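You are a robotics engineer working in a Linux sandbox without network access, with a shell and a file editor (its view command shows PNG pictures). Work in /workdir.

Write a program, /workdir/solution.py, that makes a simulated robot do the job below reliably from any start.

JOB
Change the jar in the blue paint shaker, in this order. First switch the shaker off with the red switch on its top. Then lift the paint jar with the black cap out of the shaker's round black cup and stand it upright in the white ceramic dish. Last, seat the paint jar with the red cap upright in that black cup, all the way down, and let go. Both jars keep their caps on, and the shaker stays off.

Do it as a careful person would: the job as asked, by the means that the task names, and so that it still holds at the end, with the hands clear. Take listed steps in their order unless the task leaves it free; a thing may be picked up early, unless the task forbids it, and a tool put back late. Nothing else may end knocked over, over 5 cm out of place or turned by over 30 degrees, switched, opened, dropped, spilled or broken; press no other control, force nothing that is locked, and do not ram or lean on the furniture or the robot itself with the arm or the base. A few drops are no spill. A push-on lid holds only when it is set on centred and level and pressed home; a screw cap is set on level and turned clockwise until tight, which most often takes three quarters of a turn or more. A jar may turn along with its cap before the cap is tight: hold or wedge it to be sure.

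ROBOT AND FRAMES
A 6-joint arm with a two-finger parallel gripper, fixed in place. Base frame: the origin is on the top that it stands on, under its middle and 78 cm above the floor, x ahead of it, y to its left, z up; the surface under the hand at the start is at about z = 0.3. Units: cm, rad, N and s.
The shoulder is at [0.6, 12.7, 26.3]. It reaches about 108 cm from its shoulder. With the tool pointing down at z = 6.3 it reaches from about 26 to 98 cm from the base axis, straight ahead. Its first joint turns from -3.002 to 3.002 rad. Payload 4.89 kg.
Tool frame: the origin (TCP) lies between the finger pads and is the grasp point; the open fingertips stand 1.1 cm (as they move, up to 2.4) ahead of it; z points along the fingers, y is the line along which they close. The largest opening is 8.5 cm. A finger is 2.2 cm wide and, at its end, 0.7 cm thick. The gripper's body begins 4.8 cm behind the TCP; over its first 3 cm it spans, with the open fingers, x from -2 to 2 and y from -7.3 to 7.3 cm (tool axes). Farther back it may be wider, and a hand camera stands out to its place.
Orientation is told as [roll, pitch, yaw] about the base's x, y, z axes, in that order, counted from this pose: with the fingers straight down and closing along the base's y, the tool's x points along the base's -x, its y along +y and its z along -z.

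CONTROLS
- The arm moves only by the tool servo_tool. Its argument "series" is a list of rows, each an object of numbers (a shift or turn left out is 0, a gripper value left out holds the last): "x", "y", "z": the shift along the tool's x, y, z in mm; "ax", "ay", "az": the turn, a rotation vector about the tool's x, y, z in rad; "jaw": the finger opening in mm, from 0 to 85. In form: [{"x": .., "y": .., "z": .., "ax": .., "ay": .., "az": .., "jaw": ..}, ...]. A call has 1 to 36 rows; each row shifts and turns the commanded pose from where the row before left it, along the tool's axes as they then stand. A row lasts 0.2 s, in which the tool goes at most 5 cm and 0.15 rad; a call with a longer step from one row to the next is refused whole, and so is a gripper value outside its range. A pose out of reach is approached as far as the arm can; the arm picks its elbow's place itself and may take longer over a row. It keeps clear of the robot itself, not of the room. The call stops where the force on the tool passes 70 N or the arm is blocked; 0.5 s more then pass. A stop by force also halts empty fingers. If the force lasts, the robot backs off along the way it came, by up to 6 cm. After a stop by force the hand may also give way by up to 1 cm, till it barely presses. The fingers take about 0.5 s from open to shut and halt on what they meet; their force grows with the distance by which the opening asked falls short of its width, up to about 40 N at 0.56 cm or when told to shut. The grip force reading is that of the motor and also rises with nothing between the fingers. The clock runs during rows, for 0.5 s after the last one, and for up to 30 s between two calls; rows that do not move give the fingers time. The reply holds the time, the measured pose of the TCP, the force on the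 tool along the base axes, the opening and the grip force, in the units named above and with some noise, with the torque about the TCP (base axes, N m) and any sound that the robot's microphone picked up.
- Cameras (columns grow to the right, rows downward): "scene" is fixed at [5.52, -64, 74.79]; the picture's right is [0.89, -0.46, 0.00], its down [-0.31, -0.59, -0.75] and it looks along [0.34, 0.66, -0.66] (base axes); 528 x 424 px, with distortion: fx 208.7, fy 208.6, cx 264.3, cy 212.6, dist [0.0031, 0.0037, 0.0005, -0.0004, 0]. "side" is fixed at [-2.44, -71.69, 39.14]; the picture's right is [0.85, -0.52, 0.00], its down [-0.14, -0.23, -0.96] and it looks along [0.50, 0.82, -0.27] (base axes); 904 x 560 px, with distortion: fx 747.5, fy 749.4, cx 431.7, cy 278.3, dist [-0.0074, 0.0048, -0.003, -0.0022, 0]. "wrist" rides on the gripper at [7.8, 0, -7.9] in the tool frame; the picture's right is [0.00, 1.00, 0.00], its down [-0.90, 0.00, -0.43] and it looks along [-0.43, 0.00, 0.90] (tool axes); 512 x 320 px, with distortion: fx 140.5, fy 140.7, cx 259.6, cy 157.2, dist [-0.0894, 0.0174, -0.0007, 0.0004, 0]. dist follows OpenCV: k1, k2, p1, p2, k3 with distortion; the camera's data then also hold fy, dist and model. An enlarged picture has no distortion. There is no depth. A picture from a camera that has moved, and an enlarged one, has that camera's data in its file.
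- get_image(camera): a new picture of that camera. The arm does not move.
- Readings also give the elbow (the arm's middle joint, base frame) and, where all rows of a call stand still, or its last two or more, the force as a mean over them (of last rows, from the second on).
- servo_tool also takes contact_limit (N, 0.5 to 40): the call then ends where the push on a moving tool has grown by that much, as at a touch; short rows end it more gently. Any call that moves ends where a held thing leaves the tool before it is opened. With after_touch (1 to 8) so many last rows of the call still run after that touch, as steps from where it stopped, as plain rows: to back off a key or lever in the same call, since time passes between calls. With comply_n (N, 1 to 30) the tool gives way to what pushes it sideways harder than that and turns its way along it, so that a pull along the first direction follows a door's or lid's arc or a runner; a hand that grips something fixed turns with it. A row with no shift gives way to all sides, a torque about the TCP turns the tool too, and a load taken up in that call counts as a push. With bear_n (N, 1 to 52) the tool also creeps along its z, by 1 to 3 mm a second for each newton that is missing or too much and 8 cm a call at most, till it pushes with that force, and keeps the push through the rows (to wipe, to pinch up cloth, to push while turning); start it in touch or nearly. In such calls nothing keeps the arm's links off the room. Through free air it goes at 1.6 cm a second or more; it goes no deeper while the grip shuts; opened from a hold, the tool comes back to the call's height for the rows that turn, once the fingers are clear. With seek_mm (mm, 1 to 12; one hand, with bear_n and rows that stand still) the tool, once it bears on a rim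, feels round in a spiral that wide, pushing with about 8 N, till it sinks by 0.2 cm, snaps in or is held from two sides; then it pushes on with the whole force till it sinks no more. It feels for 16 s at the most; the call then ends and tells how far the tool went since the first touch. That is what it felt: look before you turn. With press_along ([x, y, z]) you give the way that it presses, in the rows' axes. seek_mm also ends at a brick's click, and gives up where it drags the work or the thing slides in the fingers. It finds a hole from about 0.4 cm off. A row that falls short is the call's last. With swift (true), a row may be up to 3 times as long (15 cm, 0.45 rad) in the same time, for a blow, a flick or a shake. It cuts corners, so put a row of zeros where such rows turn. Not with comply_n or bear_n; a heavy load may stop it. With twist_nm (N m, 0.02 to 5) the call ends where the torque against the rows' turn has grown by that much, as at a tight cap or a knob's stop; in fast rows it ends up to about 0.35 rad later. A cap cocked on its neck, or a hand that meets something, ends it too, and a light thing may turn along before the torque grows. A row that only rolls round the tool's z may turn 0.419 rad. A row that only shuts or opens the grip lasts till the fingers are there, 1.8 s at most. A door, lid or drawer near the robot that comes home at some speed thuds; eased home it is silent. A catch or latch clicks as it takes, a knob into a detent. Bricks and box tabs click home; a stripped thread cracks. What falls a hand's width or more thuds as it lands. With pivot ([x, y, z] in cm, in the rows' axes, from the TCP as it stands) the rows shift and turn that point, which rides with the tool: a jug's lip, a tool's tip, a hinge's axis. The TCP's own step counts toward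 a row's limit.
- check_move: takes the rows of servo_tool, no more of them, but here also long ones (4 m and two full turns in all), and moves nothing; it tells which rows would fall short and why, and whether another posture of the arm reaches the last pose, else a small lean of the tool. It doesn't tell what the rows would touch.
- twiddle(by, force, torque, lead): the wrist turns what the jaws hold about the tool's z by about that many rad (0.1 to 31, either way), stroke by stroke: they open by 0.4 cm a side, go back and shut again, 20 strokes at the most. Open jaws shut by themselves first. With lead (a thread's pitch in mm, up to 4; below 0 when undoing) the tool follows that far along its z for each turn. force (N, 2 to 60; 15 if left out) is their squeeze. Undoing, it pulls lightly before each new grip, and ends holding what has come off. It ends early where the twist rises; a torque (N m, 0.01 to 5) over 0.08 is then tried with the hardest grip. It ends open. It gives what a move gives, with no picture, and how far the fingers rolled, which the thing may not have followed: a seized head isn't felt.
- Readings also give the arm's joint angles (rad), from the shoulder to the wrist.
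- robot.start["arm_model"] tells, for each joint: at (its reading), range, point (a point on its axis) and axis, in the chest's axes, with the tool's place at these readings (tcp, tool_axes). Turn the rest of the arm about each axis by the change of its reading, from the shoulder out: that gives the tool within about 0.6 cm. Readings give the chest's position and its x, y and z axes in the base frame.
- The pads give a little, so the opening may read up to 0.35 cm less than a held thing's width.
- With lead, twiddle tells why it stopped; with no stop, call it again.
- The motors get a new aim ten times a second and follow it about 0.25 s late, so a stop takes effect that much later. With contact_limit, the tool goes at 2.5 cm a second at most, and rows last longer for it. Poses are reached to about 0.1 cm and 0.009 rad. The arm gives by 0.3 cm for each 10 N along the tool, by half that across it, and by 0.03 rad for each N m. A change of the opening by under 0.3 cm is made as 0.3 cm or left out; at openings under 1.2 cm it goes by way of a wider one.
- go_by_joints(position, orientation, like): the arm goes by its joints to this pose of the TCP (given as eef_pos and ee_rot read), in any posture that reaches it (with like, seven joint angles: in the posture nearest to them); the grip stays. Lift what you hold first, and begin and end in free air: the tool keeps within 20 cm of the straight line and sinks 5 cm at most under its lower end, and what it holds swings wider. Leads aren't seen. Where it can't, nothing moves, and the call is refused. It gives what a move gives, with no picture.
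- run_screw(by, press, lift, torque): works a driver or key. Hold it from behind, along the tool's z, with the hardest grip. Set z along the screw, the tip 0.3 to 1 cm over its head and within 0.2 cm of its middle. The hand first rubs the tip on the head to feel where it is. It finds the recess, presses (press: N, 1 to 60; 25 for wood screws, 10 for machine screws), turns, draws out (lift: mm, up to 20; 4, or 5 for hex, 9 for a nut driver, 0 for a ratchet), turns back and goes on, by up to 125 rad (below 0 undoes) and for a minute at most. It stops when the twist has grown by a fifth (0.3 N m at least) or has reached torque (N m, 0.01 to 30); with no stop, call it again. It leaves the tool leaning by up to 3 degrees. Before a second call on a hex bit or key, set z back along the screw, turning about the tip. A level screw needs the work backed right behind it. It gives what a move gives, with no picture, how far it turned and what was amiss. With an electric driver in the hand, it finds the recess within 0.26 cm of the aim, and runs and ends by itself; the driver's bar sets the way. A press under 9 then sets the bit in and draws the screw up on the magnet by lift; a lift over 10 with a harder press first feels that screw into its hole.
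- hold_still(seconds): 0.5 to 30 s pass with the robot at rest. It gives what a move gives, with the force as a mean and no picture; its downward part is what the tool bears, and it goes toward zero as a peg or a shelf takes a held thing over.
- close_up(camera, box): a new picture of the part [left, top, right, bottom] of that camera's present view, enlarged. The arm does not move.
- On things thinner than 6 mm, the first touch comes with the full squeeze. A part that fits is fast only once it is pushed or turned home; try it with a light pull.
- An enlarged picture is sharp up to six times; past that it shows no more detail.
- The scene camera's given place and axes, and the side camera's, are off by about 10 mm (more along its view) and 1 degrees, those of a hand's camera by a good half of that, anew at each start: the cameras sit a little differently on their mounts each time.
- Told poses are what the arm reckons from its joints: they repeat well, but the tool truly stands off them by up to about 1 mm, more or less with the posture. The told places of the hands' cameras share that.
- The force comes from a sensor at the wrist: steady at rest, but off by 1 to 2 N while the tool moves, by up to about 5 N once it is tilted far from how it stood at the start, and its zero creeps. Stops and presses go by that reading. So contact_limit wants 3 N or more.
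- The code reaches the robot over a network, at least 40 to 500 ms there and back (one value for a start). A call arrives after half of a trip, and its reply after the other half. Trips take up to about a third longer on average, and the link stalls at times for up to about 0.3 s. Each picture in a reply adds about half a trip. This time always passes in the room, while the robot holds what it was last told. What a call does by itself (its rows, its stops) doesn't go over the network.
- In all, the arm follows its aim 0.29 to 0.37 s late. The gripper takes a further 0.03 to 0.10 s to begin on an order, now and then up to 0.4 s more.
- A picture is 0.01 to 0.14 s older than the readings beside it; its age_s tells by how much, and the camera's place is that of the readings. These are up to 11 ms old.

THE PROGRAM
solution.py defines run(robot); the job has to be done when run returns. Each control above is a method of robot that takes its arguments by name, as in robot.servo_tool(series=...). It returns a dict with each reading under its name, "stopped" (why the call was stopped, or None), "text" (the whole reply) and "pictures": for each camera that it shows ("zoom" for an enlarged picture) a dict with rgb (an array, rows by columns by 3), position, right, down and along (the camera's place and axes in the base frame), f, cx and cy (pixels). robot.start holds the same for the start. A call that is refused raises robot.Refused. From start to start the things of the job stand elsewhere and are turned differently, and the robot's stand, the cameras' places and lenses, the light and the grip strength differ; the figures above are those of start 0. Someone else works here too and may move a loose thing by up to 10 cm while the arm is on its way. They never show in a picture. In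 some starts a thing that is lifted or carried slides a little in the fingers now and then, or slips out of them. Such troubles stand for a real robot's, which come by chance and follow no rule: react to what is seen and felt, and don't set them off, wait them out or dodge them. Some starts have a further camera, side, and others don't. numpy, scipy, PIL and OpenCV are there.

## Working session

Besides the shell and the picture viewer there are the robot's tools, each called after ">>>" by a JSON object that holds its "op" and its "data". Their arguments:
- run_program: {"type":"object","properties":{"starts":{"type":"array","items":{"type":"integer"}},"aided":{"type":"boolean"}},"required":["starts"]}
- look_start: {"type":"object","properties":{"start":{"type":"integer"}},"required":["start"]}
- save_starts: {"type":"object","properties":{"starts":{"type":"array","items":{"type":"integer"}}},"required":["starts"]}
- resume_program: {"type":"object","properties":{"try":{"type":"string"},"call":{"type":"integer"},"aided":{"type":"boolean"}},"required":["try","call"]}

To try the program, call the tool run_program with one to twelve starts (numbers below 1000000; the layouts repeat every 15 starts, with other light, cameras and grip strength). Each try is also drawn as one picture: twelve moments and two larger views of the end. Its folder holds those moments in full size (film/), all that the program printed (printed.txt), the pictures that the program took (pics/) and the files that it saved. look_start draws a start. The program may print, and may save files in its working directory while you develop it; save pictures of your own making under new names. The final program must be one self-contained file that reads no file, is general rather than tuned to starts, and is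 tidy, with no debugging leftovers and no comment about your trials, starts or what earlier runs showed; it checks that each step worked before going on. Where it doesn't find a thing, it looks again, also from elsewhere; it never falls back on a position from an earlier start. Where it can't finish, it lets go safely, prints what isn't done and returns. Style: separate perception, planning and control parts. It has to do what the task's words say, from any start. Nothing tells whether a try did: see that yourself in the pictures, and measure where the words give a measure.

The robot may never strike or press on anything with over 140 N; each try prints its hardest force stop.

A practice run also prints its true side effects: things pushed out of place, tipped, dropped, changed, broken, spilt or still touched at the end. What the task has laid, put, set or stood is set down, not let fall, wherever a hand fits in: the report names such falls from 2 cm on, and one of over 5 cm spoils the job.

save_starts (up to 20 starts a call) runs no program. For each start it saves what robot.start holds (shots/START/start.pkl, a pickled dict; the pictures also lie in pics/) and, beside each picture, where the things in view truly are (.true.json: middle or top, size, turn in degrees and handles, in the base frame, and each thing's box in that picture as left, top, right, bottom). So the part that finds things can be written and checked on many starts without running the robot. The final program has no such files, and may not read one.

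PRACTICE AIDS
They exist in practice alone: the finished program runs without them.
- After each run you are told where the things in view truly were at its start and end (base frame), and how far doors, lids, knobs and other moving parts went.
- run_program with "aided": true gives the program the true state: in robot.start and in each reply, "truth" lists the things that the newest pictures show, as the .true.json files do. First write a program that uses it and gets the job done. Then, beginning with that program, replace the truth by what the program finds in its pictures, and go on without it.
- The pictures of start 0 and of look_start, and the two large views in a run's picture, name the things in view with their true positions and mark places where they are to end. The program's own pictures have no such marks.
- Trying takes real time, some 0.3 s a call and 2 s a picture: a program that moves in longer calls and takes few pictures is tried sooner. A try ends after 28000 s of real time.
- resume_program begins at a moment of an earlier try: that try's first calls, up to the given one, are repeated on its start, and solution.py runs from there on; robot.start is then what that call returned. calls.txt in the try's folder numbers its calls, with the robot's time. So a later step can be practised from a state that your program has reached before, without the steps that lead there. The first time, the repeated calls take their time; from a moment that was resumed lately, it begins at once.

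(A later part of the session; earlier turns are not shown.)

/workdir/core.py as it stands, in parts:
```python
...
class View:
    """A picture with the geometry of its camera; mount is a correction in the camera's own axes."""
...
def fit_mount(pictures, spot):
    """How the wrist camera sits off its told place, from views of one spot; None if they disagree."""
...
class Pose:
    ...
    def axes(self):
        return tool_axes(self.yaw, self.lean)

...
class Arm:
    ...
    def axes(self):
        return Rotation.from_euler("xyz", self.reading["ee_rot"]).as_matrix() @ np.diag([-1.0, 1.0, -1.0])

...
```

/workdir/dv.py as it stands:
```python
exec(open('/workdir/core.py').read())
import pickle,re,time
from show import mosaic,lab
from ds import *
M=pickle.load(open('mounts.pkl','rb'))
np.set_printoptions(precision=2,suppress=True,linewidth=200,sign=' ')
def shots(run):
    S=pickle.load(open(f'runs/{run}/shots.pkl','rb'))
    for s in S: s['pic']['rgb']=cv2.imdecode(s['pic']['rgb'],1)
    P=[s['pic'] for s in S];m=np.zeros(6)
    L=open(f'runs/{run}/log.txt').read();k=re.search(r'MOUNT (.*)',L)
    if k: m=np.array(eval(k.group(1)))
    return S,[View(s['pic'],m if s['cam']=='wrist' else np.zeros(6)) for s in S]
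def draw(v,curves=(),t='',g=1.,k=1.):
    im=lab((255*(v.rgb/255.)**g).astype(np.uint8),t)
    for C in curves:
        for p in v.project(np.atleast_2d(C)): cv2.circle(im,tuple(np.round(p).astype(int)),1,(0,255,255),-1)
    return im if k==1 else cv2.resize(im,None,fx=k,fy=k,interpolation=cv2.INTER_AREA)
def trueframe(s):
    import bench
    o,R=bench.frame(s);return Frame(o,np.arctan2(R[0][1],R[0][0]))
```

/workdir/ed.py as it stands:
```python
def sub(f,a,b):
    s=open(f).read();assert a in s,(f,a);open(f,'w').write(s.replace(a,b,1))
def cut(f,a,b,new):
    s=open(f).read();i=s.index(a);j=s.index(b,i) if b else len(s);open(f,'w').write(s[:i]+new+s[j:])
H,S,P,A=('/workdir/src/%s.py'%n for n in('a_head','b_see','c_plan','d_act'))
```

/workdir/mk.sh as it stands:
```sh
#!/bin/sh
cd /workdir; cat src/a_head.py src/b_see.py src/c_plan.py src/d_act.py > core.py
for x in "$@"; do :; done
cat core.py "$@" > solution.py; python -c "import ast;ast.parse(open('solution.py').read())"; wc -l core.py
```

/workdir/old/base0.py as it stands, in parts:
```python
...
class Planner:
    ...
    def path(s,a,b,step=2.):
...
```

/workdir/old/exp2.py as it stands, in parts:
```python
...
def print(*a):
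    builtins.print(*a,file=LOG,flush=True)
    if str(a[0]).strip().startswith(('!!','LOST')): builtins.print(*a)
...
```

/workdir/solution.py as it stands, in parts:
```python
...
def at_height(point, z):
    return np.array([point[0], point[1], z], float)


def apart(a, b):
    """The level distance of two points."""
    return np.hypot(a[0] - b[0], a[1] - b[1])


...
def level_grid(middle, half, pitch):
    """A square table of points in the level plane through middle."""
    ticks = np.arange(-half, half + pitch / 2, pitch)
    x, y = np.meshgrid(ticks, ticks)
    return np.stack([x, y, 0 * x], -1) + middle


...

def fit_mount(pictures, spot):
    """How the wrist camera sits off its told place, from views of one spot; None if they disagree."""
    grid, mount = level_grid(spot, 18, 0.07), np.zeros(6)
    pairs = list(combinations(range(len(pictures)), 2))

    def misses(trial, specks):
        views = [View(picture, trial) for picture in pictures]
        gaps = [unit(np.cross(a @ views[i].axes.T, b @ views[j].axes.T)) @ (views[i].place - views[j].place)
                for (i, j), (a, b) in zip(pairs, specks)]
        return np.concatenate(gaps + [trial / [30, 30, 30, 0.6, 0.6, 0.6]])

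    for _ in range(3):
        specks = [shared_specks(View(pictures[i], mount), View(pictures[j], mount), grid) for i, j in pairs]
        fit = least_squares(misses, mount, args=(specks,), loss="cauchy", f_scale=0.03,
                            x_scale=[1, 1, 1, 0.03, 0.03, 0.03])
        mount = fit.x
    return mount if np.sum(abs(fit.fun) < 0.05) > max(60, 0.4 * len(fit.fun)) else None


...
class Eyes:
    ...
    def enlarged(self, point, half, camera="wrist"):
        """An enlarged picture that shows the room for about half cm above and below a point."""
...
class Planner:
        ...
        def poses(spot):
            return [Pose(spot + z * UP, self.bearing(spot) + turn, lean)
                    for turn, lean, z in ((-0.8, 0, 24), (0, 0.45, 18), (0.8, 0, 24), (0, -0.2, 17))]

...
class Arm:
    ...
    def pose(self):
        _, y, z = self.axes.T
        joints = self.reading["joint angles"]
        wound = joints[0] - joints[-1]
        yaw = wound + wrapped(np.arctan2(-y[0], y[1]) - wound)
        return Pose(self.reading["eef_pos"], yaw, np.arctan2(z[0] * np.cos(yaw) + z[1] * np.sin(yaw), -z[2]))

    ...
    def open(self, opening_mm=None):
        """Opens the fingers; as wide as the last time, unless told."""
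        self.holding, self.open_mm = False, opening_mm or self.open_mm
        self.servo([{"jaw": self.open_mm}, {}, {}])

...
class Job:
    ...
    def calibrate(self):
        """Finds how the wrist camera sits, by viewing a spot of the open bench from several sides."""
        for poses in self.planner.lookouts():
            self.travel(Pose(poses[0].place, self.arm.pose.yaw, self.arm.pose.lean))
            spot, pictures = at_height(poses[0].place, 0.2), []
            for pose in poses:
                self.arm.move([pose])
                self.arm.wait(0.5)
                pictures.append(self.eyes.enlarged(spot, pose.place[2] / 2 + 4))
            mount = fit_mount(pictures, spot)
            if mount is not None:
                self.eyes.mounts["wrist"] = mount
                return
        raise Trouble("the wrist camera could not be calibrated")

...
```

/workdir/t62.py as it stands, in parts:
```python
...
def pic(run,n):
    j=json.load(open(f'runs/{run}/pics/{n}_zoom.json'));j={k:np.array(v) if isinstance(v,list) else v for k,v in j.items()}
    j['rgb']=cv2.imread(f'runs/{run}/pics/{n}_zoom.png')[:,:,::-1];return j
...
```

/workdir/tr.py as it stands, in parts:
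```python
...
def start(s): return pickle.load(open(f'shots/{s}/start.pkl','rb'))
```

View /workdir/runs/039_start144/film.png

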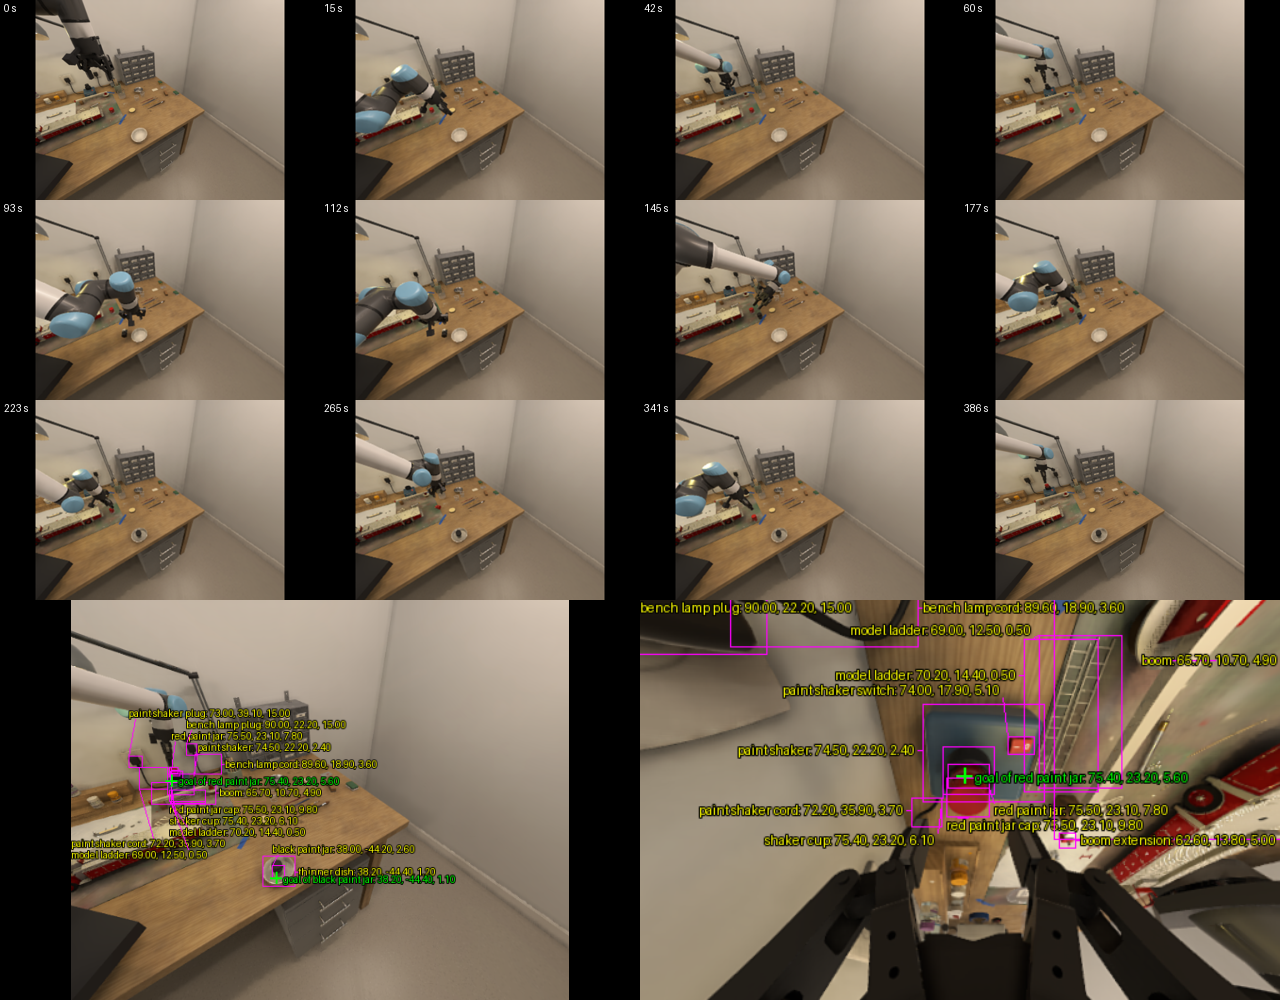

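```bash
cd /workdir && python - <<'E'
import glob
for d in sorted(glob.glob('runs/039_start*')):
    rows=[l.split() for l in open(d+'/calls.txt')]
    s=''.join({'servo_tool':'s','close_up':'c','get_image':'G','hold_still':'h'}[r[3]] for r in rows)
    print(d[-3:], s if d[-3:] in('144','149') else s[s.rfind('G'):])
E
cmp solution.py src_039/solution_039.py && echo unchanged
```

```text
144 GcGcGcsshcshcshcshcGcGcsGcssssshchchcscsscscssssshssGsGsGscscscssssssssssssssGsGsGscscscscsscscsssssGccsccsssssGccscsscscssssshssGsGsGscscscssssssssssssssGsGsGscscscscsscscsssssGcccsccsssccchchchcs
145 Gcccsccsccsssccchchchcs
146 Gcccsccsccsssccchchchcs
147 Gcccsccsssccchchchcs
148 Gcccsccsccsssccchchchcs
149 GcGccGcsshcshcshcshcsshcshcshcshcsshcshcshcshcGcccGcccGcGcsGcssssshchchcscsscscsssssGcsGccsccsssssGccscsscscsssssGcccsccsssccchchchcs
150 Gcccsccsssccchchchcs
151 Gcccsccsssccchchchcs
152 Gcccsccsccsccsccsssccchchchcs
153 Gcccsccsssccchchchcs
154 Gcccsccsccsccsccssssccchchchcs
155 Gcccsccsssccchchchcs
unchanged
```

```bash
cd /workdir && cat > t70.py <<'E'
from t62 import *
import glob,os,sys,re
import core
def groups(r):
    rows=[l.split() for l in open(f'runs/{r}/calls.txt')]
    s=''.join({'servo_tool':'s','close_up':'c','get_image':'G','hold_still':'h'}[x[3]] for x in rows)
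    names=[os.path.basename(f)[:3] for f in sorted(glob.glob(f'runs/{r}/pics/*_zoom.json'))]
    out=[]
    for m in re.finditer('shcshcshcshc',s):
        k=s[:m.start()].count('c');out.append(names[k:k+4])
    return out
def spot_of(P):
    A=np.zeros((3,3));b=np.zeros(3);pts=[]
    for p in P:
        v=View(p);ray=v.axes@np.r_[(v.size/2-v.middle)/v.focal,1]
        pts.append(v.place+ray*(0.2-v.place[2])/ray[2])
    return np.median(pts,0)
last={}
_ls=core.least_squares
def ls(*a,**k):
    f=_ls(*a,**k);last['f']=f;return f
core.least_squares=ls
if __name__=='__main__':
    ims=[]
    for r in sys.argv[1:]:
        for g in groups(r):
            P=[pic(r,n) for n in g];m=core.fit_mount(P,spot_of(P));f=last['f']
            print(r,g[0],m is not None,len(f.fun),int(np.sum(abs(f.fun)<.05)),f.x.round(3))
            if '149' in r: ims+= [cv2.resize(np.ascontiguousarray(p['rgb'][:,:,::-1]),(300,188)) for p in P]
    if ims: cv2.imwrite('v/a.png',np.vstack([np.hstack(ims[i:i+4]) for i in range(0,len(ims),4)]))
E
python t70.py $(ls runs | grep -E '^03[49]_') 2>&1 | cut -c1-120
```

```text
034_start132 012 True 200 148 [-0.43  0.32 -0.45  0.01 -0.01  0.01]
034_start133 020 True 285 182 [ 0.85 -0.16 -0.39  0.    0.    0.  ]
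034_start134 016 False 69 54 [-0.16  0.27 -1.24  0.   -0.01  0.  ]
034_start134 033 True 129 75 [-0.23  0.24 -1.16  0.   -0.    0.  ]
034_start135 013 True 149 127 [ 0.01 -0.1   0.91  0.   -0.    0.01]
034_start136 021 True 88 72 [-0.05  0.51 -0.83  0.01 -0.    0.01]
034_start137 012 True 87 74 [ 0.53 -0.09 -0.44  0.01  0.   -0.  ]
034_start138 012 True 314 187 [ 0.04  0.27  0.6  -0.01  0.02  0.  ]
034_start139 012 True 268 177 [ 0.19  0.   -0.86  0.01  0.    0.01]
034_start140 013 True 217 158 [ 0.16  0.12 -1.15  0.    0.   -0.01]
034_start141 012 True 273 232 [-0.06  0.29  0.29  0.01  0.   -0.  ]
034_start142 014 True 600 490 [ 0.3  -0.95  0.11  0.    0.    0.01]
034_start143 012 True 371 290 [ 0.2   1.02  1.48  0.   -0.    0.01]
039_start144 011 True 382 271 [-0.24  0.28  0.65 -0.02 -0.01  0.01]
039_start145 011 True 88 77 [-0.51 -0.03  0.09  0.   -0.01  0.  ]
039_start146 021 True 92 68 [ 0.59  0.62 -0.28 -0.01  0.01  0.01]
039_start147 015 True 85 74 [ 0.85  0.21 -0.35  0.01 -0.01  0.  ]
039_start148 016 True 395 265 [-0.1  -0.56 -0.34  0.    0.   -0.  ]
039_start149 012 False 62 55 [ 0.95  0.06 -1.21  0.01  0.01  0.  ]
039_start149 028 False 54 43 [ 0.93  0.02 -1.31  0.    0.01  0.  ]
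039_start149 044 True 166 115 [ 1.05  0.06 -1.1   0.01  0.    0.01]
039_start150 011 True 251 216 [-0.24 -0.09  0.63 -0.01  0.    0.01]
039_start151 013 True 266 217 [ 0.27 -0.36 -0.57 -0.01 -0.01  0.01]
039_start152 014 True 132 114 [-0.28 -0.21  0.31 -0.01 -0.   -0.01]
039_start153 016 True 259 141 [-0.13  0.13  0.23 -0.01  0.01 -0.01]
039_start154 013 True 488 286 [-0.34 -0.27  0.06  0.    0.   -0.01]
039_start155 021 True 329 206 [ 0.31  0.45 -0.42  0.01 -0.   -0.  ]
```

View /workdir/v/a.png

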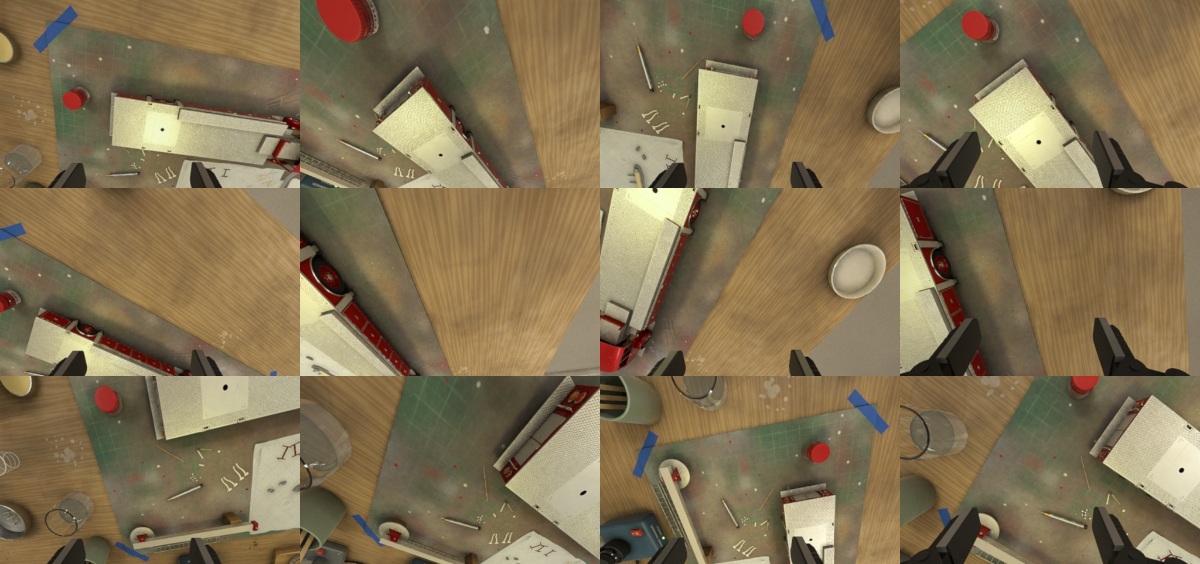

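```bash
cd /workdir && python - <<'E'
from ed import *
sub(S,'''def fit_mount(pictures, spot):
    """How the wrist camera sits off its told place, from views of one spot; None if they disagree."""
    grid, mount = level_grid(spot, 18, 0.07), np.zeros(6)
    pairs = list(combinations(range(len(pictures)), 2))
''','''def fit_mount(pictures, spots):
    """How the wrist camera sits off its told place, from pictures and the spot each shows; None if that is unsure."""
    pairs = [(i, j) for i, j in combinations(range(len(pictures)), 2) if apart(spots[i], spots[j]) < 1]
    grids, mount = [level_grid(spot, 18, 0.07) for spot in spots], np.zeros(6)
''')
sub(S,'View(pictures[j], mount), grid) for i, j in pairs]','View(pictures[j], mount), grids[i]) for i, j in pairs]')
sub(A,'''        """Finds how the wrist camera sits, by viewing a spot of the open bench from several sides."""
''','''        """Finds how the wrist camera sits, by viewing spots of the open bench from several sides until it is sure."""
        pictures, spots = [], []
''')
sub(A,'''            spot, pictures = at_height(poses[0].place, 0.2), []
''','')
sub(A,'''                pictures.append(self.eyes.enlarged(spot, pose.place[2] / 2 + 4))
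            mount = fit_mount(pictures, spot)
''','''                spots.append(at_height(poses[0].place, 0.2))
                pictures.append(self.eyes.enlarged(spots[-1], pose.place[2] / 2 + 4))
            mount = fit_mount(pictures, spots)
''')
E
./mk.sh; diff solution.py src_039/solution_039.py; awk 'length>120' solution.py | wc -l
python - <<'E'
from t70 import *
for r in ('039_start149','034_start134','039_start144'):
    P,Sp=[],[]
    for g in groups(r):
        Q=[pic(r,n) for n in g];P+=Q;Sp+=[spot_of(Q)]*4
        m=core.fit_mount(P,Sp);f=last['f'];print(r,len(P),m is not None,len(f.fun),int(np.sum(abs(f.fun)<.05)),f.x[:3].round(2),(1000*f.x[3:]).round(1))
E
```

```text
1355 core.py
324,327c324,327
< def fit_mount(pictures, spots):
<     """How the wrist camera sits off its told place, from pictures and the spot each shows; None if that is unsure."""
<     pairs = [(i, j) for i, j in combinations(range(len(pictures)), 2) if apart(spots[i], spots[j]) < 1]
<     grids, mount = [level_grid(spot, 18, 0.07) for spot in spots], np.zeros(6)
---
> def fit_mount(pictures, spot):
>     """How the wrist camera sits off its told place, from views of one spot; None if they disagree."""
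>     grid, mount = level_grid(spot, 18, 0.07), np.zeros(6)
>     pairs = list(combinations(range(len(pictures)), 2))
336c336
<         specks = [shared_specks(View(pictures[i], mount), View(pictures[j], mount), grids[i]) for i, j in pairs]
---
>         specks = [shared_specks(View(pictures[i], mount), View(pictures[j], mount), grid) for i, j in pairs]
1046,1047c1046
<         """Finds how the wrist camera sits, by viewing spots of the open bench from several sides until it is sure."""
<         pictures, spots = [], []
---
>         """Finds how the wrist camera sits, by viewing a spot of the open bench from several sides."""
1049a1049
>             spot, pictures = at_height(poses[0].place, 0.2), []
1053,1055c1053,1054
<                 spots.append(at_height(poses[0].place, 0.2))
<                 pictures.append(self.eyes.enlarged(spots[-1], pose.place[2] / 2 + 4))
<             mount = fit_mount(pictures, spots)
---
>                 pictures.append(self.eyes.enlarged(spot, pose.place[2] / 2 + 4))
>             mount = fit_mount(pictures, spot)
0
039_start149 4 False 62 55 [ 0.95  0.06 -1.21] [ 7.6  8.1  2. ]
039_start149 8 True 112 94 [ 1.01  0.06 -1.2 ] [ 6.   5.5  1.6]
039_start149 12 True 285 201 [ 1.06  0.06 -1.11] [ 6.5  3.   4.4]
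034_start134 4 False 69 54 [-0.16  0.27 -1.24] [ 3.4 -4.9  4.5]
034_start134 8 True 173 107 [-0.22  0.28 -1.16] [ 3.5 -2.4  3.2]
039_start144 4 True 382 271 [-0.24  0.28  0.65] [-16.3  -6.    5.5]
```

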